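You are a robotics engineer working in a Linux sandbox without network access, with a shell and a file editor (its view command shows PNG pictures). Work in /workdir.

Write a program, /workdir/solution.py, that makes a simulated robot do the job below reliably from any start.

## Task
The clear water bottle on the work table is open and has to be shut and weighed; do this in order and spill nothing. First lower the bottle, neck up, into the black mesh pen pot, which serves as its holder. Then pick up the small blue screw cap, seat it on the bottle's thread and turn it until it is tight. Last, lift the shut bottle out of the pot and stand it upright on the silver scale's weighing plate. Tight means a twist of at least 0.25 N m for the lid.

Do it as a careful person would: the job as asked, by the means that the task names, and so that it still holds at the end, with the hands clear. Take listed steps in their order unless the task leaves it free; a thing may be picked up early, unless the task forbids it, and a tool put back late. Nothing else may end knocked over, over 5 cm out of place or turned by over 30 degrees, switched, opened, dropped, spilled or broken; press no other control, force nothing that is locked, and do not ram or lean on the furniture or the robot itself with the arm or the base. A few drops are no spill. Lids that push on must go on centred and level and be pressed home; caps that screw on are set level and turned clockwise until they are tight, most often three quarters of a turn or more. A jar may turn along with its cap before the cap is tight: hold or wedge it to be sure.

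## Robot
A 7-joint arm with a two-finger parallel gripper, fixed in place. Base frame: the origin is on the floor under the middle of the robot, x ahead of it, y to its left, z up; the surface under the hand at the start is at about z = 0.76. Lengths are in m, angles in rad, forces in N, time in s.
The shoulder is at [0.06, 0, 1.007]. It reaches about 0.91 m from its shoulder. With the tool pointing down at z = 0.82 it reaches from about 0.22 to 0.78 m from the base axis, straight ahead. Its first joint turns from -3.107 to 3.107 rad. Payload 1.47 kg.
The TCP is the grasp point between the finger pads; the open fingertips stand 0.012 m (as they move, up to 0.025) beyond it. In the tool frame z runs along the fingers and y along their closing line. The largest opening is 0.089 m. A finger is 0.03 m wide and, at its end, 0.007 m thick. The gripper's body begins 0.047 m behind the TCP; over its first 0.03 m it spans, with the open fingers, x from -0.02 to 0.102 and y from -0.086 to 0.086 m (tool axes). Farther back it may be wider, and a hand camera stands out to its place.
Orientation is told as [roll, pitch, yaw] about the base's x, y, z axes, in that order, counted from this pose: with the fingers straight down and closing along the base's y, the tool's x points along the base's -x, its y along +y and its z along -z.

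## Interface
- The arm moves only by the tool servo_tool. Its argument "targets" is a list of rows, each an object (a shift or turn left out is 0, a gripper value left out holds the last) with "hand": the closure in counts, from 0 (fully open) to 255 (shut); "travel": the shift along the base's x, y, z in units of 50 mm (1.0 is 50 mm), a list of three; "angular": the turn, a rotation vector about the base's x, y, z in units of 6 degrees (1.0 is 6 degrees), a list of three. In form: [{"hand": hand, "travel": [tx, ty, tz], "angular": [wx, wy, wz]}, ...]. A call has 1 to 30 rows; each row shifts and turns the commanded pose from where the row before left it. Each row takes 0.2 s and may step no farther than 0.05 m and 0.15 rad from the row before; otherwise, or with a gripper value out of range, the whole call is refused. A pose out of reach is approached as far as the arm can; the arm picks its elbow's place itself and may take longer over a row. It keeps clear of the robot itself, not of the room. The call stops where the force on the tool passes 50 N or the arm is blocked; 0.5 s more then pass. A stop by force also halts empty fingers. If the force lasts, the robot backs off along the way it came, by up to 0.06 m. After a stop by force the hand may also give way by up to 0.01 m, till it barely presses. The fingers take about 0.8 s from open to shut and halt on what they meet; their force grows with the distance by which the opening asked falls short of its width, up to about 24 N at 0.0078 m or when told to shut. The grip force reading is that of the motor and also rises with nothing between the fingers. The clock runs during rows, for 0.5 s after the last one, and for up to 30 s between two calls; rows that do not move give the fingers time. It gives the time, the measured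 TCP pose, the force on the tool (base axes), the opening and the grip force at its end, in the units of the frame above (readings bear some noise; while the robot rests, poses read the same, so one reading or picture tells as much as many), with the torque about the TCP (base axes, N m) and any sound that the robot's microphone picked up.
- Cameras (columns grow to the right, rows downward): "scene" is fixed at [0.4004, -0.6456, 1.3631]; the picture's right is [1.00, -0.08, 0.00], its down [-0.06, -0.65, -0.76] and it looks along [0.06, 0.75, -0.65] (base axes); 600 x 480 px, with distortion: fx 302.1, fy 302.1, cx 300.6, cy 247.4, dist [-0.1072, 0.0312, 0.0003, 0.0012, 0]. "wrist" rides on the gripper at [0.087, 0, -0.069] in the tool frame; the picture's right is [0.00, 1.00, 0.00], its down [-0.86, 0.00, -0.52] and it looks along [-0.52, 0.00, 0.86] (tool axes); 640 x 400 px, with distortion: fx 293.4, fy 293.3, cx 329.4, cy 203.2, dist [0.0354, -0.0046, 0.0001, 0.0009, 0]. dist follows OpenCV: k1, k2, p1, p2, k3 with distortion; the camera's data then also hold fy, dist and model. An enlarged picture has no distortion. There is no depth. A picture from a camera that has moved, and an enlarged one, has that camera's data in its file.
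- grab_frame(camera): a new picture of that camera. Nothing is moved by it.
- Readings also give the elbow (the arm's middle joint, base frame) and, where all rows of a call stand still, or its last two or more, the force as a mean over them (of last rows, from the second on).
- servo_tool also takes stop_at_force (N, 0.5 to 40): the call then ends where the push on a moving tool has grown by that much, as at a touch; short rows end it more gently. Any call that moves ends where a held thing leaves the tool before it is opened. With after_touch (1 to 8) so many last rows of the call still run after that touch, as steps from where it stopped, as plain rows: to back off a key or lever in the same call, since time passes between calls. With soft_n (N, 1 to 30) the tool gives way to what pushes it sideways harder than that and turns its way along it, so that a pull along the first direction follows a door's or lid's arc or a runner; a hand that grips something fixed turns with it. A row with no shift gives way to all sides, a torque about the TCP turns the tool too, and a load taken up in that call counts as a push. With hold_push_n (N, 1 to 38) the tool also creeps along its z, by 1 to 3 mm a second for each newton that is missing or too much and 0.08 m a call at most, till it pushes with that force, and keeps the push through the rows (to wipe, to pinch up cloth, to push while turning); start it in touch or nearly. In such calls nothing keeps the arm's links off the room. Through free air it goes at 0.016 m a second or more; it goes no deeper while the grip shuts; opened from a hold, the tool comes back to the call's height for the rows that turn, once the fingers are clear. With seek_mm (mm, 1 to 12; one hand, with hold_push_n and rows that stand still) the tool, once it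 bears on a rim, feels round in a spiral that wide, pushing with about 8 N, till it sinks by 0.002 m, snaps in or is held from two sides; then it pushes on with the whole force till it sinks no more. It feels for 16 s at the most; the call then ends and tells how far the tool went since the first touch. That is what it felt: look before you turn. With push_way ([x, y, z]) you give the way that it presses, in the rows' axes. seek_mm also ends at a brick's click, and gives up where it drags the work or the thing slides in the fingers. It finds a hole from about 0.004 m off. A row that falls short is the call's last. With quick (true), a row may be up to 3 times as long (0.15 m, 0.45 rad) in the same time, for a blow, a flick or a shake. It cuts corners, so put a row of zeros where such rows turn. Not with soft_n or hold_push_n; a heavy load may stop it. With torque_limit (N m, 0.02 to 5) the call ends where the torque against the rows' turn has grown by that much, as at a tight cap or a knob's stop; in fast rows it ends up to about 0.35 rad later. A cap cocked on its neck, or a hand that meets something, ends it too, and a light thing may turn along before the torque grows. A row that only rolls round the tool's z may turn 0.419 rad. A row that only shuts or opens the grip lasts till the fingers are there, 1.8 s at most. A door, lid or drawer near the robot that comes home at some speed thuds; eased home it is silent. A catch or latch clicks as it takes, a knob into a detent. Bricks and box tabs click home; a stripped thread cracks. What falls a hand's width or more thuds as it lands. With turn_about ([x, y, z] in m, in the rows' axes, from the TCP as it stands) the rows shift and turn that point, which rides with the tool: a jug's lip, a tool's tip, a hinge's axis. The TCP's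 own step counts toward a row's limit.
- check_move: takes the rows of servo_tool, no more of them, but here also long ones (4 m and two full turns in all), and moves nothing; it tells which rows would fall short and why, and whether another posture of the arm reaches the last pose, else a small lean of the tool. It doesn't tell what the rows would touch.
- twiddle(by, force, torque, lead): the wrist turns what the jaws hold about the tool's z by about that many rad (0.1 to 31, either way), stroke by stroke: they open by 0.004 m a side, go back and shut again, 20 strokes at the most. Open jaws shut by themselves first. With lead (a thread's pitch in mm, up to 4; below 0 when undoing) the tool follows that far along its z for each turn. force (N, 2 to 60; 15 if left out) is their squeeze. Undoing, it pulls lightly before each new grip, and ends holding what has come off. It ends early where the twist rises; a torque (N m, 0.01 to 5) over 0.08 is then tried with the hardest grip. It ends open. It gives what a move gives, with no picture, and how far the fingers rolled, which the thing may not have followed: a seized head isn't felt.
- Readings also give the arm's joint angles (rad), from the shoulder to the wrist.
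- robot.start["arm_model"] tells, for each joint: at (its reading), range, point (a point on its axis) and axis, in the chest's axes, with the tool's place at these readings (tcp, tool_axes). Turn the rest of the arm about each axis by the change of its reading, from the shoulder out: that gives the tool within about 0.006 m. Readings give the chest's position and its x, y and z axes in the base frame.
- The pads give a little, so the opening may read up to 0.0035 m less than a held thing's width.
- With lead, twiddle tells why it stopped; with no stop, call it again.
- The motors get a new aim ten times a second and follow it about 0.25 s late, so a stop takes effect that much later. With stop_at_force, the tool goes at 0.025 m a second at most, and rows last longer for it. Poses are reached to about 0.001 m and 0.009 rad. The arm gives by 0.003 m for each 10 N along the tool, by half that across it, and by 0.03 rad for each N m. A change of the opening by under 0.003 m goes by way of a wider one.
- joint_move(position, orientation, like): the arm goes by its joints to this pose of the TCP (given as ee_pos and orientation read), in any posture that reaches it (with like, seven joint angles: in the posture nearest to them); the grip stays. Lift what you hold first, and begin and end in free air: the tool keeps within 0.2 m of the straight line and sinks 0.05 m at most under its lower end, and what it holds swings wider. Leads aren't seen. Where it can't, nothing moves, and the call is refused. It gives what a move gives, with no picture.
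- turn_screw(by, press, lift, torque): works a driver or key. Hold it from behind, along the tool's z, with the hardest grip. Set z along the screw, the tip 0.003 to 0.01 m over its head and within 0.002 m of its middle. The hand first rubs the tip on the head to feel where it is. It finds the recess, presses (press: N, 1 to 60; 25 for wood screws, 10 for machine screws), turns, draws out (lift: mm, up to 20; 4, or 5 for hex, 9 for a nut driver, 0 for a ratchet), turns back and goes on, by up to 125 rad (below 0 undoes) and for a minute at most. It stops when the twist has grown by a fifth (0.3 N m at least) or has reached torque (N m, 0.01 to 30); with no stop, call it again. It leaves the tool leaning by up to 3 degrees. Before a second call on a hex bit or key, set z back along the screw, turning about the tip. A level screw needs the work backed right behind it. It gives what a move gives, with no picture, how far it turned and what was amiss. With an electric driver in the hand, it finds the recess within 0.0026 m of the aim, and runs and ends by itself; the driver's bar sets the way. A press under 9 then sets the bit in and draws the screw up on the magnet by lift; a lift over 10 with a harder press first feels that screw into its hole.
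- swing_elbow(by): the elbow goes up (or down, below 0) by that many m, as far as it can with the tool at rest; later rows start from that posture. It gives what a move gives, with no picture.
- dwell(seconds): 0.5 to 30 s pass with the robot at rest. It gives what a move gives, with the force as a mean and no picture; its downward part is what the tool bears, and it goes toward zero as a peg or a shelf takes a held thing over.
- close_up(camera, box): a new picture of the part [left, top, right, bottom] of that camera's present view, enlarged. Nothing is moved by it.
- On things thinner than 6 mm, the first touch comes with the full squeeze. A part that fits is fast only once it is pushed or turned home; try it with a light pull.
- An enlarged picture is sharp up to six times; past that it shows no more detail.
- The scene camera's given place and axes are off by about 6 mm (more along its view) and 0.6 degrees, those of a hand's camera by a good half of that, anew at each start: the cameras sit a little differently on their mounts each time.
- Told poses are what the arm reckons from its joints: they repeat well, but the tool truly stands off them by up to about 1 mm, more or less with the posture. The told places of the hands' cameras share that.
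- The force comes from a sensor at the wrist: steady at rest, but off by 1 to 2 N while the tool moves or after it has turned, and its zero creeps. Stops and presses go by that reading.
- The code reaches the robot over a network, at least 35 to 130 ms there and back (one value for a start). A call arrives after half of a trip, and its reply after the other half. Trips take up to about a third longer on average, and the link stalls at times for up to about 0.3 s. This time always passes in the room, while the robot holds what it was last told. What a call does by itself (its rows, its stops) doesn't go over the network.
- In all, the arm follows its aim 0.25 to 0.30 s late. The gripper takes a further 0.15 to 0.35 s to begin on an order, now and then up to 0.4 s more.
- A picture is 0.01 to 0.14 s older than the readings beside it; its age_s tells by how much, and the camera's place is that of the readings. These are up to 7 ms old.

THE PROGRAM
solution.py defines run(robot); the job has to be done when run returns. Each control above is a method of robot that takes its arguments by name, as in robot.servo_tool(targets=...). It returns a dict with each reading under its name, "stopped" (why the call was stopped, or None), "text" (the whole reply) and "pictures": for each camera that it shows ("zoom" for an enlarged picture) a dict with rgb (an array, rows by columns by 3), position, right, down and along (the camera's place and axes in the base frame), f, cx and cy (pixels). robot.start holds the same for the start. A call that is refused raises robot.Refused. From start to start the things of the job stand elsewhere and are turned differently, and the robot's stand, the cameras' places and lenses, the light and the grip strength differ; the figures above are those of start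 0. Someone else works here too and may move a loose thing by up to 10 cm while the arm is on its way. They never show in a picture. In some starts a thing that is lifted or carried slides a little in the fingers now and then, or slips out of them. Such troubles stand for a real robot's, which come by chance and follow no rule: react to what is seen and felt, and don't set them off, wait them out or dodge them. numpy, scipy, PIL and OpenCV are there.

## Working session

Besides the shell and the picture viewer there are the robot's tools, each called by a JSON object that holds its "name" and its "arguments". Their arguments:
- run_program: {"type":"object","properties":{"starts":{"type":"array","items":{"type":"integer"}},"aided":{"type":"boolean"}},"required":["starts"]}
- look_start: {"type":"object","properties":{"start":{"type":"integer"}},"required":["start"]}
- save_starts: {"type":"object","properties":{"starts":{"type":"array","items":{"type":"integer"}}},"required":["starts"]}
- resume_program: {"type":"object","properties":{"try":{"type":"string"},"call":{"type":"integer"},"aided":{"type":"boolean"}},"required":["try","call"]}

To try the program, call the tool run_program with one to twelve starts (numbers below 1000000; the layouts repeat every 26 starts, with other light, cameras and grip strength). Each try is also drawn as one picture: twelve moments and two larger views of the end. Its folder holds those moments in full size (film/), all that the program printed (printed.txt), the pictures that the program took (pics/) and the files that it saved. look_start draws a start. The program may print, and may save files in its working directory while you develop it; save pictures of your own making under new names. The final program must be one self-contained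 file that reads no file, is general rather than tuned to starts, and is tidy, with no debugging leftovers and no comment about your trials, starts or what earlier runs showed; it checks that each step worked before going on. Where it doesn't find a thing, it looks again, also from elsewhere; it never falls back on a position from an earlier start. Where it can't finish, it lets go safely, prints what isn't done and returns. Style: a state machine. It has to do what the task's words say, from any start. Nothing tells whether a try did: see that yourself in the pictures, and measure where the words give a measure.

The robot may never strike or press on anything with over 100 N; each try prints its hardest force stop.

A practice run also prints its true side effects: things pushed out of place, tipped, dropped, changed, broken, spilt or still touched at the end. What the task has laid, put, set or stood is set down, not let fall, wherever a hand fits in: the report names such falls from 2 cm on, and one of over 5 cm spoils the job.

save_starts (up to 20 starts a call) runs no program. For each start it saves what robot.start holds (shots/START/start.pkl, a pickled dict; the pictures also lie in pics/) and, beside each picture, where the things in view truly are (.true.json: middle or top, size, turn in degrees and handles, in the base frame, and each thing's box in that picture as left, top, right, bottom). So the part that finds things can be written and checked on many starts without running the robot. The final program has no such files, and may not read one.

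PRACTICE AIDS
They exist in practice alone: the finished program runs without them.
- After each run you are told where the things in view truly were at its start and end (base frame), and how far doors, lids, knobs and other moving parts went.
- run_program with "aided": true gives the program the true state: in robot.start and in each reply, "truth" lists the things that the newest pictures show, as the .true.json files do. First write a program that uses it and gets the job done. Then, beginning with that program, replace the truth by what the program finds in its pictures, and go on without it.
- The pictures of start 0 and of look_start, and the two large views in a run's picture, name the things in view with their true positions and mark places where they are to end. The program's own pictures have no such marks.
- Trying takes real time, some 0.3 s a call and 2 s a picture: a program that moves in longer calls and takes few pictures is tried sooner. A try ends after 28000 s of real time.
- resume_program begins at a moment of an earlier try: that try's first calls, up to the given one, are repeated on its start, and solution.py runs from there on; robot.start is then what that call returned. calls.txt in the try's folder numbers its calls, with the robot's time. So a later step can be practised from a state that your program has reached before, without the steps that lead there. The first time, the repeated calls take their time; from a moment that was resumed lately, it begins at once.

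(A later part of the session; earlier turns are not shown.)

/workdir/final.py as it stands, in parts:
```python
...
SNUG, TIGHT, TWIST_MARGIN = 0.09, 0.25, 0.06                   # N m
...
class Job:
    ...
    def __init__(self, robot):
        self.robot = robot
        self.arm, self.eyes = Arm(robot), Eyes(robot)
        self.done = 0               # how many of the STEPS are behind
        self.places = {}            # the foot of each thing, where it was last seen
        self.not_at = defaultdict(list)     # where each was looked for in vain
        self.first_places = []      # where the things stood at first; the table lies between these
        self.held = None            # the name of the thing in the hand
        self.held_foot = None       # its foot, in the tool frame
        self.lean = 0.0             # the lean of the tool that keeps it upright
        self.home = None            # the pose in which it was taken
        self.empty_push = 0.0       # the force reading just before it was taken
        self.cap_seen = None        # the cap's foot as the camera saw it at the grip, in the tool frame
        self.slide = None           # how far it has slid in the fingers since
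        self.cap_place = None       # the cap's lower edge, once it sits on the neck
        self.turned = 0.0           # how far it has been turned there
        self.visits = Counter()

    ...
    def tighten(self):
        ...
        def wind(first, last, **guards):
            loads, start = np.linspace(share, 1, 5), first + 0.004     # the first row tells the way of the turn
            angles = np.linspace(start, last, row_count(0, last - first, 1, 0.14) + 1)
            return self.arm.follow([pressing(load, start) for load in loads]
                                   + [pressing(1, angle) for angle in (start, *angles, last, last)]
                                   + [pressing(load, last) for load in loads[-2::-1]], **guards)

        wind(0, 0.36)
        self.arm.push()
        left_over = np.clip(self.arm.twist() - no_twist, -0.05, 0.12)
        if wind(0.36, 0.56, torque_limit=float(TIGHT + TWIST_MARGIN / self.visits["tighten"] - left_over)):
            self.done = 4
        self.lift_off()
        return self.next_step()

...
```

{"name": "resume_program", "arguments": {"try": "043_start1012", "call": 99, "aided": true}}

```text
start 1012: the program ran to its end; ended at 140 s after 2 calls; force stops 0; side effects: water/cap is still touched; picture: runs/045_start1012/film.png
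truly, at the start (base frame, m): water bottle middle [-0.006, 0.55, 0.866], turned 2.0 degrees; pen pot middle [0.192, 0.595, 0.809], turned -11.0 degrees; kitchen scale pan top [0.38, 0.412, 0.778], turned 0.0 degrees; kraft box lid lip middle [-0.18, 0.641, 0.824], turned to 79.0 degrees (shut 90.0, open 0.0); kraft box lid middle [-0.18, 0.703, 0.843], turned to 90.6 degrees (shut 90.0, open 0.0); kraft box front wall middle [-0.18, 0.647, 0.801], turned to 90.5 degrees (shut 90.0, open 0.0); kraft box right lid flap middle [-0.088, 0.703, 0.827], turned to 77.0 degrees (shut 90.0, open 0.0); kraft box right side wall middle [-0.094, 0.704, 0.801], turned to 90.0 degrees (shut 90.0, open 0.0)
truly, at the end (base frame, m): water bottle middle [0.19, 0.6, 0.87], turned -17.0 degrees; pen pot middle [0.191, 0.597, 0.809], turned -12.0 degrees; kitchen scale pan top [0.38, 0.412, 0.778], turned 0.0 degrees; lid middle [0.19, 0.601, 0.974], turned 179.0 degrees; kraft box right lip tab middle [-0.093, 0.657, 0.821], turned to 90.0 degrees (shut 90.0, open 0.0); kraft box right lid flap middle [-0.088, 0.703, 0.827], turned to 77.0 degrees (shut 90.0, open 0.0); kraft box right front flap middle [-0.095, 0.689, 0.801], turned to 90.0 degrees (shut 90.0, open 0.0); kraft box right side wall middle [-0.094, 0.704, 0.801], turned to 90.0 degrees (shut 90.0, open 0.0); kitchen scale middle [0.38, 0.394, 0.769], turned 0.0 degrees; kraft box lid lip middle [-0.18, 0.641, 0.824], turned to 79.0 degrees (shut 90.0, open 0.0); kraft box lid middle [-0.18, 0.703, 0.843], turned to 90.6 degrees (shut 90.0, open 0.0); kraft box front wall middle [-0.18, 0.647, 0.801], turned to 90.5 degrees (shut 90.0, open 0.0); kitchen scale tare button middle [0.435, 0.308, 0.779], slid to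 -0.0 (shut 0.0, open 0.002)
truly, parts that move: kraft box lid lip turns from 90 (shut) to 0 (open) degrees: 79 at the start, 79 to 79 on the way, 79 at the end; kraft box lid turns from 90 (shut) to 0 (open) degrees: 90.6 at the start, 90.6 to 90.6 on the way, 90.6 at the end; kraft box front wall turns from 90 (shut) to 0 (open) degrees: 90.5 at the start, 90.5 to 90.5 on the way, 90.5 at the end; kraft box right lid flap turns from 90 (shut) to 0 (open) degrees: 77 at the start, 77 to 77 on the way, 77 at the end; kraft box right side wall turns from 90 (shut) to 0 (open) degrees: 90 at the start, 90 to 90 on the way, 90 at the end; kraft box right lip tab turns from 90 (shut) to 0 (open) degrees: 90 at the start, 90 to 90 on the way, 90 at the end; kraft box right front flap turns from 90 (shut) to 0 (open) degrees: 90 at the start, 90 to 90 on the way, 90 at the end; kitchen scale tare button slides from 0 (shut) to 2 (open) mm: -0 at the start, -0 to -0 on the way, -0 at the end
      TRUE bottle [0.19, 0.6, 0.87] y-17.0 t0 ; en pot [0.191, 0.597, 0.809] y-12.0 t0 ; le pan [0.38, 0.412, 0.778] y0.0 tNone ; lid [0.19, 0.601, 0.974] y179.0 t0
{'stopped': None, 'ee_pos': [0.1896, 0.6013, 1.0045], 'orientation': [0.004, 0.01, -1.534], 'contact_force': [-0.4, -1.1, 20.4], 'torque': [-0.04, 0.09, 0.01], 'opening': 0.0244, 'gripper_force': 2.7}
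```

{"name": "resume_program", "arguments": {"try": "043_start1012", "call": 140, "aided": true}}

```text
start 1012: the program ran to its end; ended at 194 s after 2 calls; force stops 0; side effects: water/cap is still touched; picture: runs/046_start1012/film.png
truly, at the start (base frame, m): water bottle middle [-0.006, 0.55, 0.866], turned 2.0 degrees; pen pot middle [0.192, 0.595, 0.809], turned -11.0 degrees; kitchen scale pan top [0.38, 0.412, 0.778], turned 0.0 degrees; kraft box lid lip middle [-0.18, 0.641, 0.824], turned to 79.0 degrees (shut 90.0, open 0.0); kraft box lid middle [-0.18, 0.703, 0.843], turned to 90.6 degrees (shut 90.0, open 0.0); kraft box front wall middle [-0.18, 0.647, 0.801], turned to 90.5 degrees (shut 90.0, open 0.0); kraft box right lid flap middle [-0.088, 0.703, 0.827], turned to 77.0 degrees (shut 90.0, open 0.0); kraft box right side wall middle [-0.094, 0.704, 0.801], turned to 90.0 degrees (shut 90.0, open 0.0)
truly, at the end (base frame, m): water bottle middle [0.192, 0.597, 0.87], turned -42.0 degrees; pen pot middle [0.191, 0.597, 0.809], turned -14.0 degrees; kitchen scale pan top [0.38, 0.412, 0.778], turned 0.0 degrees; lid middle [0.192, 0.598, 0.974], turned 139.0 degrees; kraft box right lip tab middle [-0.093, 0.657, 0.821], turned to 90.0 degrees (shut 90.0, open 0.0); kraft box right lid flap middle [-0.088, 0.703, 0.827], turned to 77.0 degrees (shut 90.0, open 0.0); kraft box right front flap middle [-0.095, 0.689, 0.801], turned to 90.0 degrees (shut 90.0, open 0.0); kitchen scale middle [0.38, 0.394, 0.769], turned 0.0 degrees; kraft box right side wall middle [-0.094, 0.704, 0.801], turned to 90.0 degrees (shut 90.0, open 0.0); kraft box lid lip middle [-0.18, 0.641, 0.824], turned to 79.0 degrees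 (shut 90.0, open 0.0); kraft box lid middle [-0.18, 0.703, 0.843], turned to 90.6 degrees (shut 90.0, open 0.0); kraft box front wall middle [-0.18, 0.647, 0.801], turned to 90.5 degrees (shut 90.0, open 0.0); kitchen scale tare button middle [0.435, 0.308, 0.779], slid to -0.0 (shut 0.0, open 0.002)
truly, parts that move: kraft box lid lip turns from 90 (shut) to 0 (open) degrees: 79 at the start, 79 to 79 on the way, 79 at the end; kraft box lid turns from 90 (shut) to 0 (open) degrees: 90.6 at the start, 90.6 to 90.6 on the way, 90.6 at the end; kraft box front wall turns from 90 (shut) to 0 (open) degrees: 90.5 at the start, 90.5 to 90.5 on the way, 90.5 at the end; kraft box right lid flap turns from 90 (shut) to 0 (open) degrees: 77 at the start, 77 to 77 on the way, 77 at the end; kraft box right side wall turns from 90 (shut) to 0 (open) degrees: 90 at the start, 90 to 90 on the way, 90 at the end; kraft box right lip tab turns from 90 (shut) to 0 (open) degrees: 90 at the start, 90 to 90 on the way, 90 at the end; kraft box right front flap turns from 90 (shut) to 0 (open) degrees: 90 at the start, 90 to 90 on the way, 90 at the end; kitchen scale tare button slides from 0 (shut) to 2 (open) mm: -0 at the start, -0 to -0 on the way, -0 at the end
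      TRUE bottle [0.192, 0.597, 0.87] y-42.0 t0 ; en pot [0.191, 0.596, 0.809] y-14.0 t0 ; le pan [0.38, 0.412, 0.778] y0.0 tNone ; lid [0.192, 0.598, 0.974] y139.0 t0
{'stopped': 'stopped in row 9: the torque grew by the amount asked; the commanded pose is now the measured one', 'ee_pos': [0.1914, 0.5989, 1.0049], 'orientation': [0.005, -0.004, -1.898], 'contact_force': [-0.6, -0.7, 3.9], 'torque': [0.01, 0.0, 0.03], 'opening': 0.0221, 'gripper_force': 0.2}
```

```bash
cd /workdir && cp final.py solution.py; ls -d runs/0[2-4]* | wc -l; cat runs/0[2-4]*/printed.txt | grep -E "^[a-z_]+: " | sed 's/row [0-9]*/row N/; s/; the commanded.*//' | sort | uniq -c | sort -rn | head -30; grep -E "^(take_bottle|into_pot|take_shut_bottle|onto_scale): stopped" runs/*/printed.txt | cut -c1-130; grep -E "^(take_cap|seat_cap): stopped" runs/*/printed.txt | cut -c1-90
```

```text
119
     36 recover: a pose is out of reach
     25 take_cap: the cap is not where it was
     18 survey: a pose is out of reach
     16 seat_cap: stopped in row N: the held thing left the tool
      9 seat_cap: the cap is not seen in the fingers
      6 take_cap: stopped in row N: the held thing left the tool
      6 seat_cap: the bottle is not where it was
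      5 tighten: the fingertips did not find the top of the cap
      5 tighten: stopped in row N: the held thing left the tool
      5 take_bottle: the bottle did not come up with the hand
      4 take_shut_bottle: fault: shut bottle dropped in the pot
      4 take_bottle: stopped in row N: the held thing left the tool
      4 seat_cap: fault: cap dropped on the neck
      3 turn_cap_over: the cap is not where it was
      3 seat_cap: the cap does not take the thread
      2 recover: stopped in row N: the held thing left the tool
      2 onto_scale: the scale is not where it was
      2 into_pot: the pot is not where it was
      1 move_cap: stopped in row N: the held thing left the tool
runs/028_start82/printed.txt:take_bottle: stopped in row 8: the held thing left the tool; the commanded pose is now the measured o
runs/030_start97/printed.txt:take_bottle: stopped in row 9: the held thing left the tool; the commanded pose is now the measured o
runs/038_start118/printed.txt:take_bottle: stopped in row 10: the held thing left the tool; the commanded pose is now the measured
runs/041_start1006/printed.txt:take_bottle: stopped in row 7: the held thing left the tool; the commanded pose is now the measured
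runs/028_start82/printed.txt:seat_cap: stopped in row 12: the held thing left the tool; th
runs/029_start89/printed.txt:take_cap: stopped in row 11: the held thing left the tool; th
runs/029_start92/printed.txt:seat_cap: stopped in row 3: the held thing left the tool; the
runs/030_start102/printed.txt:seat_cap: stopped in row 13: the held thing left the tool; t
runs/030_start102/printed.txt:take_cap: stopped in row 7: the held thing left the tool; th
runs/030_start102/printed.txt:seat_cap: stopped in row 1: the held thing left the tool; th
runs/034_start102/printed.txt:seat_cap: stopped in row 10: the held thing left the tool; t
runs/034_start112/printed.txt:seat_cap: stopped in row 13: the held thing left the tool; t
runs/034_start112/printed.txt:seat_cap: stopped in row 3: the held thing left the tool; th
runs/034_start99/printed.txt:seat_cap: stopped in row 10: the held thing left the tool; th
runs/036_start99/printed.txt:take_cap: stopped in row 7: the held thing left the tool; the
runs/036_start99/printed.txt:seat_cap: stopped in row 12: the held thing left the tool; th
runs/036_start99/printed.txt:take_cap: stopped in row 10: the held thing left the tool; th
runs/038_start114/printed.txt:seat_cap: stopped in row 11: the held thing left the tool; t
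runs/038_start118/printed.txt:seat_cap: stopped in row 12: the held thing left the tool; t
runs/038_start125/printed.txt:take_cap: stopped in row 8: the held thing left the tool; th
runs/040_start1002/printed.txt:seat_cap: stopped in row 7: the held thing left the tool; t
runs/040_start1004/printed.txt:seat_cap: stopped in row 11: the held thing left the tool; 
runs/041_start1002/printed.txt:take_cap: stopped in row 1: the held thing left the tool; t
runs/043_start1014/printed.txt:seat_cap: stopped in row 15: the held thing left the tool; 
runs/043_start1017/printed.txt:seat_cap: stopped in row 13: the held thing left the tool; 
runs/043_start1023/printed.txt:seat_cap: stopped in row 12: the held thing left the tool; 
```

```bash
cd /workdir && python - <<'E'
s=open('final.py').read()
a='''        self.turned = 0.0           # how far it has been turned there
'''
assert a in s
s=s.replace(a,a+'''        self.twist_tests = 0        # how often it has been tested for tightness
''')
a='''        if wind(0.36, 0.56, torque_limit=float(TIGHT + TWIST_MARGIN / self.visits["tighten"] - left_over)):
'''
assert a in s
s=s.replace(a,'''        self.twist_tests += 1
        if wind(0.36, 0.56, torque_limit=float(TIGHT + TWIST_MARGIN / self.twist_tests - left_over)):
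''')
open('final.py','w').write(s)
E
cp final.py final_v6.py; cp final.py solution.py; diff final_v5.py solution.py; python -c "import solution"
```

```text
625a626
>         self.twist_tests = 0        # how often it has been tested for tightness
1127c1128,1129
<         if wind(0.36, 0.56, torque_limit=float(TIGHT + TWIST_MARGIN / self.visits["tighten"] - left_over)):
---
>         self.twist_tests += 1
>         if wind(0.36, 0.56, torque_limit=float(TIGHT + TWIST_MARGIN / self.twist_tests - left_over)):
```

{"name": "run_program", "arguments": {"starts": [2000,2001,2002,2003,2004,2005,2006,2007,2008,2009,2010,2011]}}

```text
start 2000: the program ran to its end; ended at 195 s after 146 calls; force stops 0; side effects: none; picture: runs/047_start2000/film.png
truly, at the start (base frame, m): water bottle middle [-0.006, 0.55, 0.866], turned 2.0 degrees; pen pot middle [0.192, 0.595, 0.809], turned -11.0 degrees; kitchen scale pan top [0.38, 0.412, 0.778], turned 0.0 degrees; kitchen scale middle [0.38, 0.394, 0.769], turned 0.0 degrees; lid middle [0.1, 0.324, 0.766], turned 0.0 degrees; kitchen scale tare button middle [0.435, 0.308, 0.779], slid to -0.0 (shut 0.0, open 0.002)
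truly, at the end (base frame, m): water bottle middle [0.38, 0.412, 0.884], turned -82.0 degrees; pen pot middle [0.192, 0.597, 0.809], turned -15.0 degrees; lid middle [0.38, 0.412, 0.988], turned 105.0 degrees; kitchen scale middle [0.38, 0.394, 0.769], turned 0.0 degrees; kitchen scale tare button middle [0.435, 0.308, 0.779], slid to -0.0 (shut 0.0, open 0.002)
truly, parts that move: kitchen scale tare button slides from 0 (shut) to 2 (open) mm: -0 at the start, -0 to -0 on the way, -0 at the end; kraft box right lip tab turns from 90 (shut) to 0 (open) degrees: 90 at the start, 90 to 90 on the way, 90 at the end; kraft box right lid flap turns from 90 (shut) to 0 (open) degrees: 77 at the start, 77 to 77 on the way, 77 at the end; kraft box lid lip turns from 90 (shut) to 0 (open) degrees: 79 at the start, 79 to 79 on the way, 79 at the end; kraft box lid turns from 90 (shut) to 0 (open) degrees: 90.6 at the start, 90.6 to 90.6 on the way, 90.6 at the end; kraft box right side wall turns from 90 (shut) to 0 (open) degrees: 90 at the start, 90 to 90 on the way, 90 at the end; kraft box front wall turns from 90 (shut) to 0 (open) degrees: 90.5 at the start, 90.5 to 90.5 on the way, 90.5 at the end; kraft box left lid flap turns from 90 (shut) to 0 (open) degrees: 77 at the start, 77 to 77 on the way, 77 at the end
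Done: the bottle is shut tight and stands on the scale.

start 2001: the program ran to its end; ended at 199 s after 140 calls; force stops 0; side effects: none; picture: runs/047_start2001/film.png
truly, at the start (base frame, m): water bottle middle [0.083, 0.649, 0.866], turned -24.0 degrees; pen pot middle [0.266, 0.663, 0.809], turned -175.0 degrees; kitchen scale pan top [0.451, 0.518, 0.778], turned 0.0 degrees; lid middle [0.171, 0.43, 0.766], turned 0.0 degrees
truly, at the end (base frame, m): water bottle middle [0.453, 0.521, 0.884], turned -75.0 degrees; pen pot middle [0.266, 0.664, 0.809], turned -177.0 degrees; kitchen scale pan top [0.451, 0.518, 0.778], turned 0.0 degrees; lid middle [0.453, 0.521, 0.988], turned 113.0 degrees; kitchen scale middle [0.451, 0.5, 0.769], turned 0.0 degrees; kitchen scale tare button middle [0.506, 0.414, 0.779], slid to -0.0 (shut 0.0, open 0.002); top blank left front flap middle [0.638, 0.556, 0.783], turned to -0.0 degrees (shut 90.0, open 0.0); third blank left front flap middle [0.637, 0.557, 0.781], turned to -0.0 degrees (shut 90.0, open 0.0); eleventh blank left front flap middle [0.63, 0.557, 0.775], turned to -0.0 degrees (shut 90.0, open 0.0); seventh blank left front flap middle [0.635, 0.558, 0.778], turned to -0.0 degrees (shut 90.0, open 0.0); nineteenth blank left front flap middle [0.623, 0.557, 0.769], turned to -0.0 degrees (shut 90.0, open 0.0); fifteenth blank left front flap middle [0.628, 0.558, 0.772], turned to -0.0 degrees (shut 90.0, open 0.0); twenty-second blank left front flap middle [0.62, 0.558, 0.767], turned to -0.0 degrees (shut 90.0, open 0.0); twenty-sixth blank left front flap middle [0.616, 0.556, 0.763], turned to 0.0 degrees (shut 90.0, open 0.0); twenty-seventh blank left front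 flap middle [0.616, 0.556, 0.763], turned to 0.0 degrees (shut 90.0, open 0.0); twenty-ninth blank left front flap middle [0.617, 0.548, 0.761], turned to 0.0 degrees (shut 90.0, open 0.0)
truly, parts that move: kraft box right lip tab turns from 90 (shut) to 0 (open) degrees: 90 at the start, 90 to 90 on the way, 90 at the end; kraft box right lid flap turns from 90 (shut) to 0 (open) degrees: 77 at the start, 77 to 77 on the way, 77 at the end; kraft box lid lip turns from 90 (shut) to 0 (open) degrees: 79 at the start, 79 to 79 on the way, 79 at the end; kraft box right side wall turns from 90 (shut) to 0 (open) degrees: 90 at the start, 90 to 90 on the way, 90 at the end; kraft box lid turns from 90 (shut) to 0 (open) degrees: 90.6 at the start, 90.6 to 90.6 on the way, 90.6 at the end; kraft box front wall turns from 90 (shut) to 0 (open) degrees: 90.5 at the start, 90.5 to 90.5 on the way, 90.5 at the end; kraft box left lid flap turns from 90 (shut) to 0 (open) degrees: 77 at the start, 77 to 77 on the way, 77 at the end; kraft box left lip tab turns from 90 (shut) to 0 (open) degrees: 90 at the start, 90 to 90 on the way, 90 at the end
Done: the bottle is shut tight and stands on the scale.

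start 2002: the program ran to its end; ended at 182 s after 134 calls; force stops 0; side effects: none; picture: runs/047_start2002/film.png
truly, at the start (base frame, m): water bottle middle [0.528, 0.033, 0.866], turned -120.0 degrees; pen pot middle [0.628, -0.111, 0.809], turned -57.0 degrees; kitchen scale pan top [0.343, -0.38, 0.778], turned -90.0 degrees; lid middle [0.255, -0.1, 0.766], turned -90.0 degrees; kraft box right lid flap middle [0.634, 0.087, 0.827], turned to 77.0 degrees (shut 90.0, open 0.0); kraft box lid lip middle [0.572, 0.18, 0.824], turned to 79.0 degrees (shut 90.0, open 0.0); kraft box right side wall middle [0.635, 0.094, 0.801], turned to 90.0 degrees (shut 90.0, open 0.0); kraft box lid middle [0.634, 0.18, 0.843], turned to 90.6 degrees (shut 90.0, open 0.0); kraft box front wall middle [0.578, 0.18, 0.801], turned to 90.5 degrees (shut 90.0, open 0.0)
truly, at the end (base frame, m): water bottle middle [0.344, -0.381, 0.884], turned 165.0 degrees; pen pot middle [0.63, -0.112, 0.809], turned -60.0 degrees; kitchen scale pan top [0.343, -0.38, 0.778], turned -90.0 degrees; lid middle [0.344, -0.381, 0.988], turned 35.0 degrees; kitchen scale middle [0.325, -0.38, 0.769], turned -90.0 degrees; kitchen scale tare button middle [0.239, -0.435, 0.779], slid to -0.0 (shut 0.0, open 0.002)
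truly, parts that move: kraft box right lid flap turns from 90 (shut) to 0 (open) degrees: 77 at the start, 77 to 77 on the way, 77 at the end; kraft box lid lip turns from 90 (shut) to 0 (open) degrees: 79 at the start, 79 to 79 on the way, 79 at the end; kraft box right side wall turns from 90 (shut) to 0 (open) degrees: 90 at the start, 90 to 90 on the way, 90 at the end; kraft box lid turns from 90 (shut) to 0 (open) degrees: 90.6 at the start, 90.6 to 90.6 on the way, 90.6 at the end; kraft box front wall turns from 90 (shut) to 0 (open) degrees: 90.5 at the start, 90.5 to 90.5 on the way, 90.5 at the end; kraft box left lid flap turns from 90 (shut) to 0 (open) degrees: 77 at the start, 77 to 77 on the way, 77 at the end; kraft box right lip tab turns from 90 (shut) to 0 (open) degrees: 90 at the start, 90 to 90 on the way, 90 at the end; kraft box right front flap turns from 90 (shut) to 0 (open) degrees: 90 at the start, 90 to 90 on the way, 90 at the end
Done: the bottle is shut tight and stands on the scale.

start 2003: the program ran to its end; ended at 178 s after 134 calls; force stops 0; side effects: none; picture: runs/047_start2003/film.png
truly, at the start (base frame, m): water bottle middle [0.355, 0.449, 0.866], turned 13.0 degrees; pen pot middle [0.61, 0.304, 0.809], turned -59.0 degrees; kitchen scale pan top [0.583, 0.046, 0.778], turned -45.0 degrees; kitchen scale tare button middle [0.549, -0.066, 0.779], slid to -0.0 (shut 0.0, open 0.002); kitchen scale middle [0.571, 0.033, 0.769], turned -45.0 degrees; lid middle [0.323, 0.182, 0.766], turned -45.0 degrees
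truly, at the end (base frame, m): water bottle middle [0.582, 0.046, 0.884], turned -51.0 degrees; pen pot middle [0.61, 0.304, 0.809], turned -60.0 degrees; lid middle [0.582, 0.046, 0.988], turned 82.0 degrees; kitchen scale middle [0.571, 0.033, 0.769], turned -45.0 degrees; kitchen scale tare button middle [0.549, -0.066, 0.779], slid to -0.0 (shut 0.0, open 0.002); top blank left front flap middle [0.879, -0.023, 0.783], turned to -0.0 degrees (shut 90.0, open 0.0); third blank left front flap middle [0.88, -0.021, 0.781], turned to -0.0 degrees (shut 90.0, open 0.0); twenty-ninth blank left front flap middle [0.859, -0.013, 0.761], turned to 0.0 degrees (shut 90.0, open 0.0); eleventh blank left front flap middle [0.875, -0.016, 0.775], turned to -0.0 degrees (shut 90.0, open 0.0); nineteenth blank left front flap middle [0.869, -0.011, 0.769], turned to -0.0 degrees (shut 90.0, open 0.0); twenty-sixth blank left front flap middle [0.864, -0.007, 0.763], turned to 0.0 degrees (shut 90.0, open 0.0); seventh blank left front flap middle [0.879, -0.019, 0.778], turned to -0.0 degrees (shut 90.0, open 0.0); fifteenth blank left front flap middle [0.874, -0.014, 0.772], turned to -0.0 degrees (shut 90.0, open 0.0)
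truly, parts that move: kitchen scale tare button slides from 0 (shut) to 2 (open) mm: -0 at the start, -0 to -0 on the way, -0 at the end; kraft box right lip tab turns from 90 (shut) to 0 (open) degrees: 90 at the start, 90 to 90 on the way, 90 at the end; kraft box lid lip turns from 90 (shut) to 0 (open) degrees: 79 at the start, 79 to 79 on the way, 79 at the end; kraft box right lid flap turns from 90 (shut) to 0 (open) degrees: 77 at the start, 77 to 77 on the way, 77 at the end; kraft box lid turns from 90 (shut) to 0 (open) degrees: 90.6 at the start, 90.6 to 90.6 on the way, 90.6 at the end; kraft box front wall turns from 90 (shut) to 0 (open) degrees: 90.5 at the start, 90.5 to 90.5 on the way, 90.5 at the end; kraft box right side wall turns from 90 (shut) to 0 (open) degrees: 90 at the start, 90 to 90 on the way, 90 at the end; kraft box left lid flap turns from 90 (shut) to 0 (open) degrees: 77 at the start, 77 to 77 on the way, 77 at the end
Done: the bottle is shut tight and stands on the scale.

start 2004: the program ran to its end; ended at 197 s after 138 calls; force stops 0; side effects: none; picture: runs/047_start2004/film.png
truly, at the start (base frame, m): water bottle middle [0.06, 0.589, 0.866], turned -143.0 degrees; pen pot middle [0.283, 0.556, 0.809], turned -124.0 degrees; kitchen scale pan top [0.38, 0.378, 0.778], turned 0.0 degrees; kitchen scale middle [0.38, 0.36, 0.769], turned 0.0 degrees
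truly, at the end (base frame, m): water bottle middle [0.38, 0.38, 0.884], turned 173.0 degrees; pen pot middle [0.284, 0.557, 0.809], turned -126.0 degrees; kitchen scale pan top [0.38, 0.378, 0.778], turned 0.0 degrees; lid middle [0.38, 0.38, 0.988], turned 128.0 degrees; kitchen scale middle [0.38, 0.36, 0.769], turned 0.0 degrees; kitchen scale tare button middle [0.435, 0.274, 0.779], slid to -0.0 (shut 0.0, open 0.002)
truly, parts that move: kraft box right lip tab turns from 90 (shut) to 0 (open) degrees: 90 at the start, 90 to 90 on the way, 90 at the end; kraft box right lid flap turns from 90 (shut) to 0 (open) degrees: 77 at the start, 77 to 77 on the way, 77 at the end; kraft box right side wall turns from 90 (shut) to 0 (open) degrees: 90 at the start, 90 to 90 on the way, 90 at the end; kraft box right back flap turns from 90 (shut) to 0 (open) degrees: 94 at the start, 94 to 94 on the way, 94 at the end; kraft box lid turns from 90 (shut) to 0 (open) degrees: 90.6 at the start, 90.6 to 90.6 on the way, 90.6 at the end; kraft box lid lip turns from 90 (shut) to 0 (open) degrees: 79 at the start, 79 to 79 on the way, 79 at the end; kraft box front wall turns from 90 (shut) to 0 (open) degrees: 90.5 at the start, 90.5 to 90.5 on the way, 90.5 at the end; kraft box back wall turns from 90 (shut) to 0 (open) degrees: 90.1 at the start, 90.1 to 90.1 on the way, 90.1 at the end
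Done: the bottle is shut tight and stands on the scale.

start 2005: the program ran to its end; ended at 192 s after 134 calls; force stops 0; side effects: none; picture: runs/047_start2005/film.png
truly, at the start (base frame, m): water bottle middle [0.584, 0.061, 0.866], turned -135.0 degrees; pen pot middle [0.607, -0.176, 0.809], turned -100.0 degrees; kitchen scale pan top [0.468, -0.38, 0.778], turned -90.0 degrees; lid middle [0.38, -0.1, 0.766], turned -90.0 degrees
truly, at the end (base frame, m): water bottle middle [0.467, -0.379, 0.884], turned 158.0 degrees; pen pot middle [0.608, -0.176, 0.809], turned -102.0 degrees; kitchen scale pan top [0.468, -0.38, 0.778], turned -90.0 degrees; lid middle [0.467, -0.379, 0.988], turned 36.0 degrees; kitchen scale middle [0.45, -0.38, 0.769], turned -90.0 degrees; kitchen scale tare button middle [0.364, -0.435, 0.779], slid to -0.0 (shut 0.0, open 0.002); top blank left front flap middle [0.555, -0.638, 0.783], turned to -0.0 degrees (shut 90.0, open 0.0); eleventh blank left front flap middle [0.557, -0.63, 0.775], turned to -0.0 degrees (shut 90.0, open 0.0); twenty-ninth blank left front flap middle [0.547, -0.617, 0.761], turned to 0.0 degrees (shut 90.0, open 0.0)
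truly, parts that move: kraft box right lip tab turns from 90 (shut) to 0 (open) degrees: 90 at the start, 90 to 90 on the way, 90 at the end; kraft box lid lip turns from 90 (shut) to 0 (open) degrees: 79 at the start, 79 to 79 on the way, 79 at the end; kraft box right lid flap turns from 90 (shut) to 0 (open) degrees: 77 at the start, 77 to 77 on the way, 77 at the end; kraft box lid turns from 90 (shut) to 0 (open) degrees: 90.6 at the start, 90.6 to 90.6 on the way, 90.6 at the end; kraft box front wall turns from 90 (shut) to 0 (open) degrees: 90.5 at the start, 90.5 to 90.5 on the way, 90.5 at the end; kraft box right side wall turns from 90 (shut) to 0 (open) degrees: 90 at the start, 90 to 90 on the way, 90 at the end; kraft box left lip tab turns from 90 (shut) to 0 (open) degrees: 90 at the start, 90 to 90 on the way, 90 at the end; kraft box left lid flap turns from 90 (shut) to 0 (open) degrees: 77 at the start, 77 to 77 on the way, 77 at the end
Done: the bottle is shut tight and stands on the scale.

start 2006: the program ran to its end; ended at 643 s after 513 calls; force stops 0; side effects: none; picture: runs/047_start2006/film.png
truly, at the start (base frame, m): water bottle middle [0.6, -0.003, 0.866], turned 159.0 degrees; pen pot middle [0.732, -0.139, 0.809], turned 145.0 degrees; kitchen scale pan top [0.468, -0.49, 0.778], turned -90.0 degrees; lid middle [0.38, -0.21, 0.766], turned -90.0 degrees; kraft box right lip tab middle [0.713, -0.018, 0.821], turned to 90.0 degrees (shut 90.0, open 0.0); kraft box lid lip middle [0.697, 0.07, 0.824], turned to 79.0 degrees (shut 90.0, open 0.0); kraft box front wall middle [0.703, 0.07, 0.801], turned to 90.5 degrees (shut 90.0, open 0.0); kraft box right lid flap middle [0.759, -0.023, 0.827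], turned to 77.0 degrees (shut 90.0, open 0.0); kraft box lid middle [0.759, 0.07, 0.843], turned to 90.6 degrees (shut 90.0, open 0.0)
truly, at the end (base frame, m): water bottle middle [0.472, -0.491, 0.884], turned 84.0 degrees; pen pot middle [0.731, -0.133, 0.809], turned 133.0 degrees; kitchen scale pan top [0.468, -0.49, 0.778], turned -90.0 degrees; lid middle [0.472, -0.491, 0.988], turned 118.0 degrees; kitchen scale middle [0.45, -0.49, 0.769], turned -90.0 degrees; kitchen scale tare button middle [0.364, -0.545, 0.779], slid to -0.0 (shut 0.0, open 0.002); top blank left front flap middle [0.505, -0.638, 0.783], turned to -0.0 degrees (shut 90.0, open 0.0); third blank left front flap middle [0.507, -0.637, 0.781], turned to -0.0 degrees (shut 90.0, open 0.0); seventh blank left front flap middle [0.507, -0.635, 0.778], turned to -0.0 degrees (shut 90.0, open 0.0); eleventh blank left front flap middle [0.507, -0.63, 0.775], turned to -0.0 degrees (shut 90.0, open 0.0); ninth blank left front flap middle [0.507, -0.635, 0.777], turned to -0.0 degrees (shut 90.0, open 0.0); thirteenth blank left front flap middle [0.507, -0.63, 0.774], turned to -0.0 degrees (shut 90.0, open 0.0); fourteenth blank left front flap middle [0.507, -0.629, 0.773], turned to -0.0 degrees (shut 90.0, open 0.0); fifteenth blank left front flap middle [0.508, -0.628, 0.772], turned to -0.0 degrees (shut 90.0, open 0.0); sixteenth blank left front flap middle [0.507, -0.628, 0.771], turned to -0.0 degrees (shut 90.0, open 0.0); nineteenth blank left front flap middle [0.507, -0.623, 0.769], turned to -0.0 degrees (shut 90.0, open 0.0)
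truly, parts that move: kraft box right lip tab turns from 90 (shut) to 0 (open) degrees: 90 at the start, 90 to 90 on the way, 90 at the end; kraft box lid lip turns from 90 (shut) to 0 (open) degrees: 79 at the start, 79 to 79 on the way, 79 at the end; kraft box front wall turns from 90 (shut) to 0 (open) degrees: 90.5 at the start, 90.5 to 90.5 on the way, 90.5 at the end; kraft box right lid flap turns from 90 (shut) to 0 (open) degrees: 77 at the start, 77 to 77 on the way, 77 at the end; kraft box lid turns from 90 (shut) to 0 (open) degrees: 90.6 at the start, 90.6 to 90.6 on the way, 90.6 at the end; kraft box left lid flap turns from 90 (shut) to 0 (open) degrees: 77 at the start, 77 to 77 on the way, 77 at the end; kraft box right side wall turns from 90 (shut) to 0 (open) degrees: 90 at the start, 90 to 90 on the way, 90 at the end; kraft box left lip tab turns from 90 (shut) to 0 (open) degrees: 90 at the start, 90 to 90 on the way, 90 at the end
seat_cap: stopped in row 3: the held thing left the tool; the commanded pose is now the measured one
seat_cap: stopped in row 13: the held thing left the tool; the commanded pose is now the measured one
move_cap: stopped in row 3: the held thing left the tool; the commanded pose is now the measured one
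take_cap: stopped in row 11: the held thing left the tool; the commanded pose is now the measured one
tighten: stopped in row 1: the held thing left the tool; the commanded pose is now the measured one
tighten: stopped in row 26: the held thing left the tool; the commanded pose is now the measured one
Done: the bottle is shut tight and stands on the scale.

start 2007: the program ran to its end; ended at 212 s after 154 calls; force stops 0; side effects: none; picture: runs/047_start2007/film.png
truly, at the start (base frame, m): water bottle middle [0.025, 0.626, 0.866], turned 108.0 degrees; pen pot middle [0.094, 0.74, 0.809], turned 76.0 degrees; kitchen scale pan top [0.454, 0.518, 0.778], turned 0.0 degrees
truly, at the end (base frame, m): water bottle middle [0.453, 0.519, 0.884], turned 60.0 degrees; pen pot middle [0.095, 0.742, 0.809], turned 74.0 degrees; kitchen scale pan top [0.454, 0.518, 0.778], turned 0.0 degrees; lid middle [0.453, 0.519, 0.988], turned 108.0 degrees; kitchen scale middle [0.454, 0.5, 0.769], turned 0.0 degrees; kitchen scale tare button middle [0.509, 0.414, 0.779], slid to -0.0 (shut 0.0, open 0.002); top blank left front flap middle [0.638, 0.556, 0.783], turned to -0.0 degrees (shut 90.0, open 0.0); third blank left front flap middle [0.637, 0.557, 0.781], turned to -0.0 degrees (shut 90.0, open 0.0); seventh blank left front flap middle [0.635, 0.558, 0.778], turned to -0.0 degrees (shut 90.0, open 0.0); eleventh blank left front flap middle [0.63, 0.557, 0.775], turned to -0.0 degrees (shut 90.0, open 0.0); nineteenth blank left front flap middle [0.623, 0.557, 0.769], turned to -0.0 degrees (shut 90.0, open 0.0); fifteenth blank left front flap middle [0.628, 0.558, 0.772], turned to -0.0 degrees (shut 90.0, open 0.0); twenty-second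 blank left front flap middle [0.62, 0.558, 0.767], turned to -0.0 degrees (shut 90.0, open 0.0); twenty-sixth blank left front flap middle [0.616, 0.556, 0.763], turned to 0.0 degrees (shut 90.0, open 0.0); twenty-third blank left front flap middle [0.62, 0.557, 0.766], turned to -0.0 degrees (shut 90.0, open 0.0); twenty-seventh blank left front flap middle [0.616, 0.556, 0.763], turned to 0.0 degrees (shut 90.0, open 0.0)
truly, parts that move: kraft box right lip tab turns from 90 (shut) to 0 (open) degrees: 90 at the start, 90 to 90 on the way, 90 at the end; kraft box lid lip turns from 90 (shut) to 0 (open) degrees: 79 at the start, 79 to 79 on the way, 79 at the end; kraft box right lid flap turns from 90 (shut) to 0 (open) degrees: 77 at the start, 77 to 77 on the way, 77 at the end; kraft box lid turns from 90 (shut) to 0 (open) degrees: 90.6 at the start, 90.6 to 90.6 on the way, 90.6 at the end; kraft box front wall turns from 90 (shut) to 0 (open) degrees: 90.5 at the start, 90.5 to 90.5 on the way, 90.5 at the end; kraft box right side wall turns from 90 (shut) to 0 (open) degrees: 90 at the start, 90 to 90 on the way, 90 at the end; kraft box left lid flap turns from 90 (shut) to 0 (open) degrees: 77 at the start, 77 to 77 on the way, 77 at the end; kitchen scale tare button slides from 0 (shut) to 2 (open) mm: -0 at the start, -0 to -0 on the way, -0 at the end
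Done: the bottle is shut tight and stands on the scale.

start 2008: the program ran to its end; ended at 210 s after 153 calls; force stops 0; side effects: none; picture: runs/047_start2008/film.png
truly, at the start (base frame, m): water bottle middle [0.171, 0.519, 0.866], turned -112.0 degrees; pen pot middle [-0.001, 0.528, 0.809], turned -147.0 degrees; kitchen scale pan top [0.38, 0.413, 0.778], turned 0.0 degrees; kitchen scale tare button middle [0.435, 0.309, 0.779], slid to -0.0 (shut 0.0, open 0.002)
truly, at the end (base frame, m): water bottle middle [0.382, 0.415, 0.884], turned -167.0 degrees; pen pot middle [-0.001, 0.531, 0.809], turned -152.0 degrees; kitchen scale pan top [0.38, 0.413, 0.778], turned 0.0 degrees; lid middle [0.382, 0.415, 0.988], turned 104.0 degrees; kitchen scale middle [0.38, 0.395, 0.769], turned 0.0 degrees; kitchen scale tare button middle [0.435, 0.309, 0.779], slid to -0.0 (shut 0.0, open 0.002); top blank left front flap middle [0.638, 0.556, 0.783], turned to -0.0 degrees (shut 90.0, open 0.0); eleventh blank left front flap middle [0.63, 0.557, 0.775], turned to -0.0 degrees (shut 90.0, open 0.0); twenty-ninth blank left front flap middle [0.617, 0.548, 0.761], turned to 0.0 degrees (shut 90.0, open 0.0); nineteenth blank left front flap middle [0.623, 0.557, 0.769], turned to -0.0 degrees (shut 90.0, open 0.0); seventh blank left front flap middle [0.635, 0.558, 0.778], turned to -0.0 degrees (shut 90.0, open 0.0); twenty-sixth blank left front flap middle [0.616, 0.556, 0.763], turned to 0.0 degrees (shut 90.0, open 0.0); fifteenth blank left front flap middle [0.628, 0.558, 0.772], turned to -0.0 degrees (shut 90.0, open 0.0); twenty-second blank left front flap middle [0.62, 0.558, 0.767], turned to -0.0 degrees (shut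 90.0, open 0.0)
truly, parts that move: kitchen scale tare button slides from 0 (shut) to 2 (open) mm: -0 at the start, -0 to -0 on the way, -0 at the end; kraft box right lip tab turns from 90 (shut) to 0 (open) degrees: 90 at the start, 90 to 90 on the way, 90 at the end; kraft box right lid flap turns from 90 (shut) to 0 (open) degrees: 77 at the start, 77 to 77 on the way, 77 at the end; kraft box right side wall turns from 90 (shut) to 0 (open) degrees: 90 at the start, 90 to 90 on the way, 90 at the end; kraft box right front flap turns from 90 (shut) to 0 (open) degrees: 90 at the start, 90 to 90 on the way, 90 at the end; kraft box lid lip turns from 90 (shut) to 0 (open) degrees: 79 at the start, 79 to 79 on the way, 79 at the end; kraft box lid turns from 90 (shut) to 0 (open) degrees: 90.6 at the start, 90.6 to 90.6 on the way, 90.6 at the end; kraft box front wall turns from 90 (shut) to 0 (open) degrees: 90.5 at the start, 90.5 to 90.5 on the way, 90.5 at the end
tighten: stopped in row 26: the held thing left the tool; the commanded pose is now the measured one
Done: the bottle is shut tight and stands on the scale.

start 2009: the program ran to its end; ended at 186 s after 132 calls; force stops 0; side effects: none; picture: runs/047_start2009/film.png
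truly, at the start (base frame, m): water bottle middle [0.078, 0.548, 0.866], turned 118.0 degrees; pen pot middle [0.084, 0.667, 0.809], turned 69.0 degrees; kitchen scale pan top [0.43, 0.44, 0.778], turned 0.0 degrees; lid middle [0.15, 0.352, 0.766], turned 0.0 degrees; kitchen scale middle [0.43, 0.422, 0.769], turned 0.0 degrees
truly, at the end (base frame, m): water bottle middle [0.43, 0.439, 0.884], turned 69.0 degrees; pen pot middle [0.083, 0.669, 0.809], turned 67.0 degrees; kitchen scale pan top [0.43, 0.44, 0.778], turned 0.0 degrees; lid middle [0.43, 0.439, 0.988], turned 131.0 degrees; kitchen scale middle [0.43, 0.422, 0.769], turned 0.0 degrees; kitchen scale tare button middle [0.485, 0.336, 0.779], slid to -0.0 (shut 0.0, open 0.002); top blank left front flap middle [0.688, 0.606, 0.783], turned to -0.0 degrees (shut 90.0, open 0.0)
truly, parts that move: kraft box right lid flap turns from 90 (shut) to 0 (open) degrees: 77 at the start, 77 to 77 on the way, 77 at the end; kraft box lid lip turns from 90 (shut) to 0 (open) degrees: 79 at the start, 79 to 79 on the way, 79 at the end; kraft box right side wall turns from 90 (shut) to 0 (open) degrees: 90 at the start, 90 to 90 on the way, 90 at the end; kraft box lid turns from 90 (shut) to 0 (open) degrees: 90.6 at the start, 90.6 to 90.6 on the way, 90.6 at the end; kraft box front wall turns from 90 (shut) to 0 (open) degrees: 90.5 at the start, 90.5 to 90.5 on the way, 90.5 at the end; kraft box left lip tab turns from 90 (shut) to 0 (open) degrees: 90 at the start, 90 to 90 on the way, 90 at the end; kraft box left lid flap turns from 90 (shut) to 0 (open) degrees: 77 at the start, 77 to 77 on the way, 77 at the end; kraft box left side wall turns from 90 (shut) to 0 (open) degrees: 90 at the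 start, 90 to 90 on the way, 90 at the end
Done: the bottle is shut tight and stands on the scale.

start 2010: the program ran to its end; ended at 485 s after 353 calls; force stops 0; side effects: water/cap is still touched; picture: runs/047_start2010/film.png
truly, at the start (base frame, m): water bottle middle [0.564, 0.067, 0.866], turned 104.0 degrees; pen pot middle [0.552, -0.117, 0.809], turned -69.0 degrees; kitchen scale pan top [0.389, -0.38, 0.778], turned -90.0 degrees; kitchen scale tare button middle [0.285, -0.435, 0.779], slid to -0.0 (shut 0.0, open 0.002)
truly, at the end (base frame, m): water bottle middle [0.553, -0.118, 0.87], turned 86.0 degrees; pen pot middle [0.552, -0.117, 0.809], turned -69.0 degrees; kitchen scale pan top [0.389, -0.38, 0.778], turned -90.0 degrees
truly, parts that move: kitchen scale tare button slides from 0 (shut) to 2 (open) mm: -0 at the start, -0 to -0 on the way, -0 at the end; kraft box right lip tab turns from 90 (shut) to 0 (open) degrees: 90 at the start, 90 to 90 on the way, 90 at the end; kraft box right lid flap turns from 90 (shut) to 0 (open) degrees: 77 at the start, 77 to 77 on the way, 77 at the end; kraft box lid lip turns from 90 (shut) to 0 (open) degrees: 79 at the start, 79 to 79 on the way, 79 at the end; kraft box lid turns from 90 (shut) to 0 (open) degrees: 90.6 at the start, 90.6 to 90.6 on the way, 90.6 at the end; kraft box right side wall turns from 90 (shut) to 0 (open) degrees: 90 at the start, 90 to 90 on the way, 90 at the end; kraft box front wall turns from 90 (shut) to 0 (open) degrees: 90.5 at the start, 90.5 to 90.5 on the way, 90.5 at the end; kraft box left lid flap turns from 90 (shut) to 0 (open) degrees: 77 at the start, 77 to 77 on the way, 77 at the end
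seat_cap: stopped in row 2: the held thing left the tool; the commanded pose is now the measured one
move_cap: a pose is out of reach
move_cap: a pose is out of reach
move_cap: a pose is out of reach
move_cap: a pose is out of reach
move_cap: a pose is out of reach
move_cap: a pose is out of reach
move_cap: a pose is out of reach
move_cap: a pose is out of reach
move_cap: a pose is out of reach
move_cap: a pose is out of reach
move_cap: a pose is out of reach
move_cap: a pose is out of reach
move_cap: a pose is out of reach
Not done: the cap is not on its thread; the cap is not run down; the cap is not tight; the bottle is not on the scale.

start 2011: the program ran to its end; ended at 363 s after 275 calls; force stops 0; side effects: none; picture: runs/047_start2011/film.png
truly, at the start (base frame, m): water bottle middle [0.035, 0.609, 0.866], turned 89.0 degrees; pen pot middle [0.132, 0.582, 0.809], turned 88.0 degrees; kitchen scale pan top [0.38, 0.384, 0.778], turned 0.0 degrees; lid middle [0.1, 0.296, 0.766], turned 0.0 degrees; kitchen scale middle [0.38, 0.366, 0.769], turned 0.0 degrees; kitchen scale tare button middle [0.435, 0.28, 0.779], slid to -0.0 (shut 0.0, open 0.002)
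truly, at the end (base frame, m): water bottle middle [0.378, 0.383, 0.884], turned 34.0 degrees; pen pot middle [0.13, 0.584, 0.809], turned 86.0 degrees; lid middle [0.378, 0.383, 0.988], turned 94.0 degrees; kitchen scale middle [0.38, 0.366, 0.769], turned 0.0 degrees; kitchen scale tare button middle [0.435, 0.28, 0.779], slid to -0.0 (shut 0.0, open 0.002)
truly, parts that move: kitchen scale tare button slides from 0 (shut) to 2 (open) mm: -0 at the start, -0 to -0 on the way, -0 at the end; kraft box right lid flap turns from 90 (shut) to 0 (open) degrees: 77 at the start, 77 to 77 on the way, 77 at the end; kraft box right lip tab turns from 90 (shut) to 0 (open) degrees: 90 at the start, 90 to 90 on the way, 90 at the end; kraft box right side wall turns from 90 (shut) to 0 (open) degrees: 90 at the start, 90 to 90 on the way, 90 at the end; kraft box lid turns from 90 (shut) to 0 (open) degrees: 90.6 at the start, 90.6 to 90.6 on the way, 90.6 at the end; kraft box lid lip turns from 90 (shut) to 0 (open) degrees: 79 at the start, 79 to 79 on the way, 79 at the end; kraft box front wall turns from 90 (shut) to 0 (open) degrees: 90.5 at the start, 90.5 to 90.5 on the way, 90.5 at the end; kraft box left lid flap turns from 90 (shut) to 0 (open) degrees: 77 at the start, 77 to 77 on the way, 77 at the end
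seat_cap: stopped in row 12: the held thing left the tool; the commanded pose is now the measured one
seat_cap: stopped in row 9: the held thing left the tool; the commanded pose is now the measured one
Done: the bottle is shut tight and stands on the scale.
```

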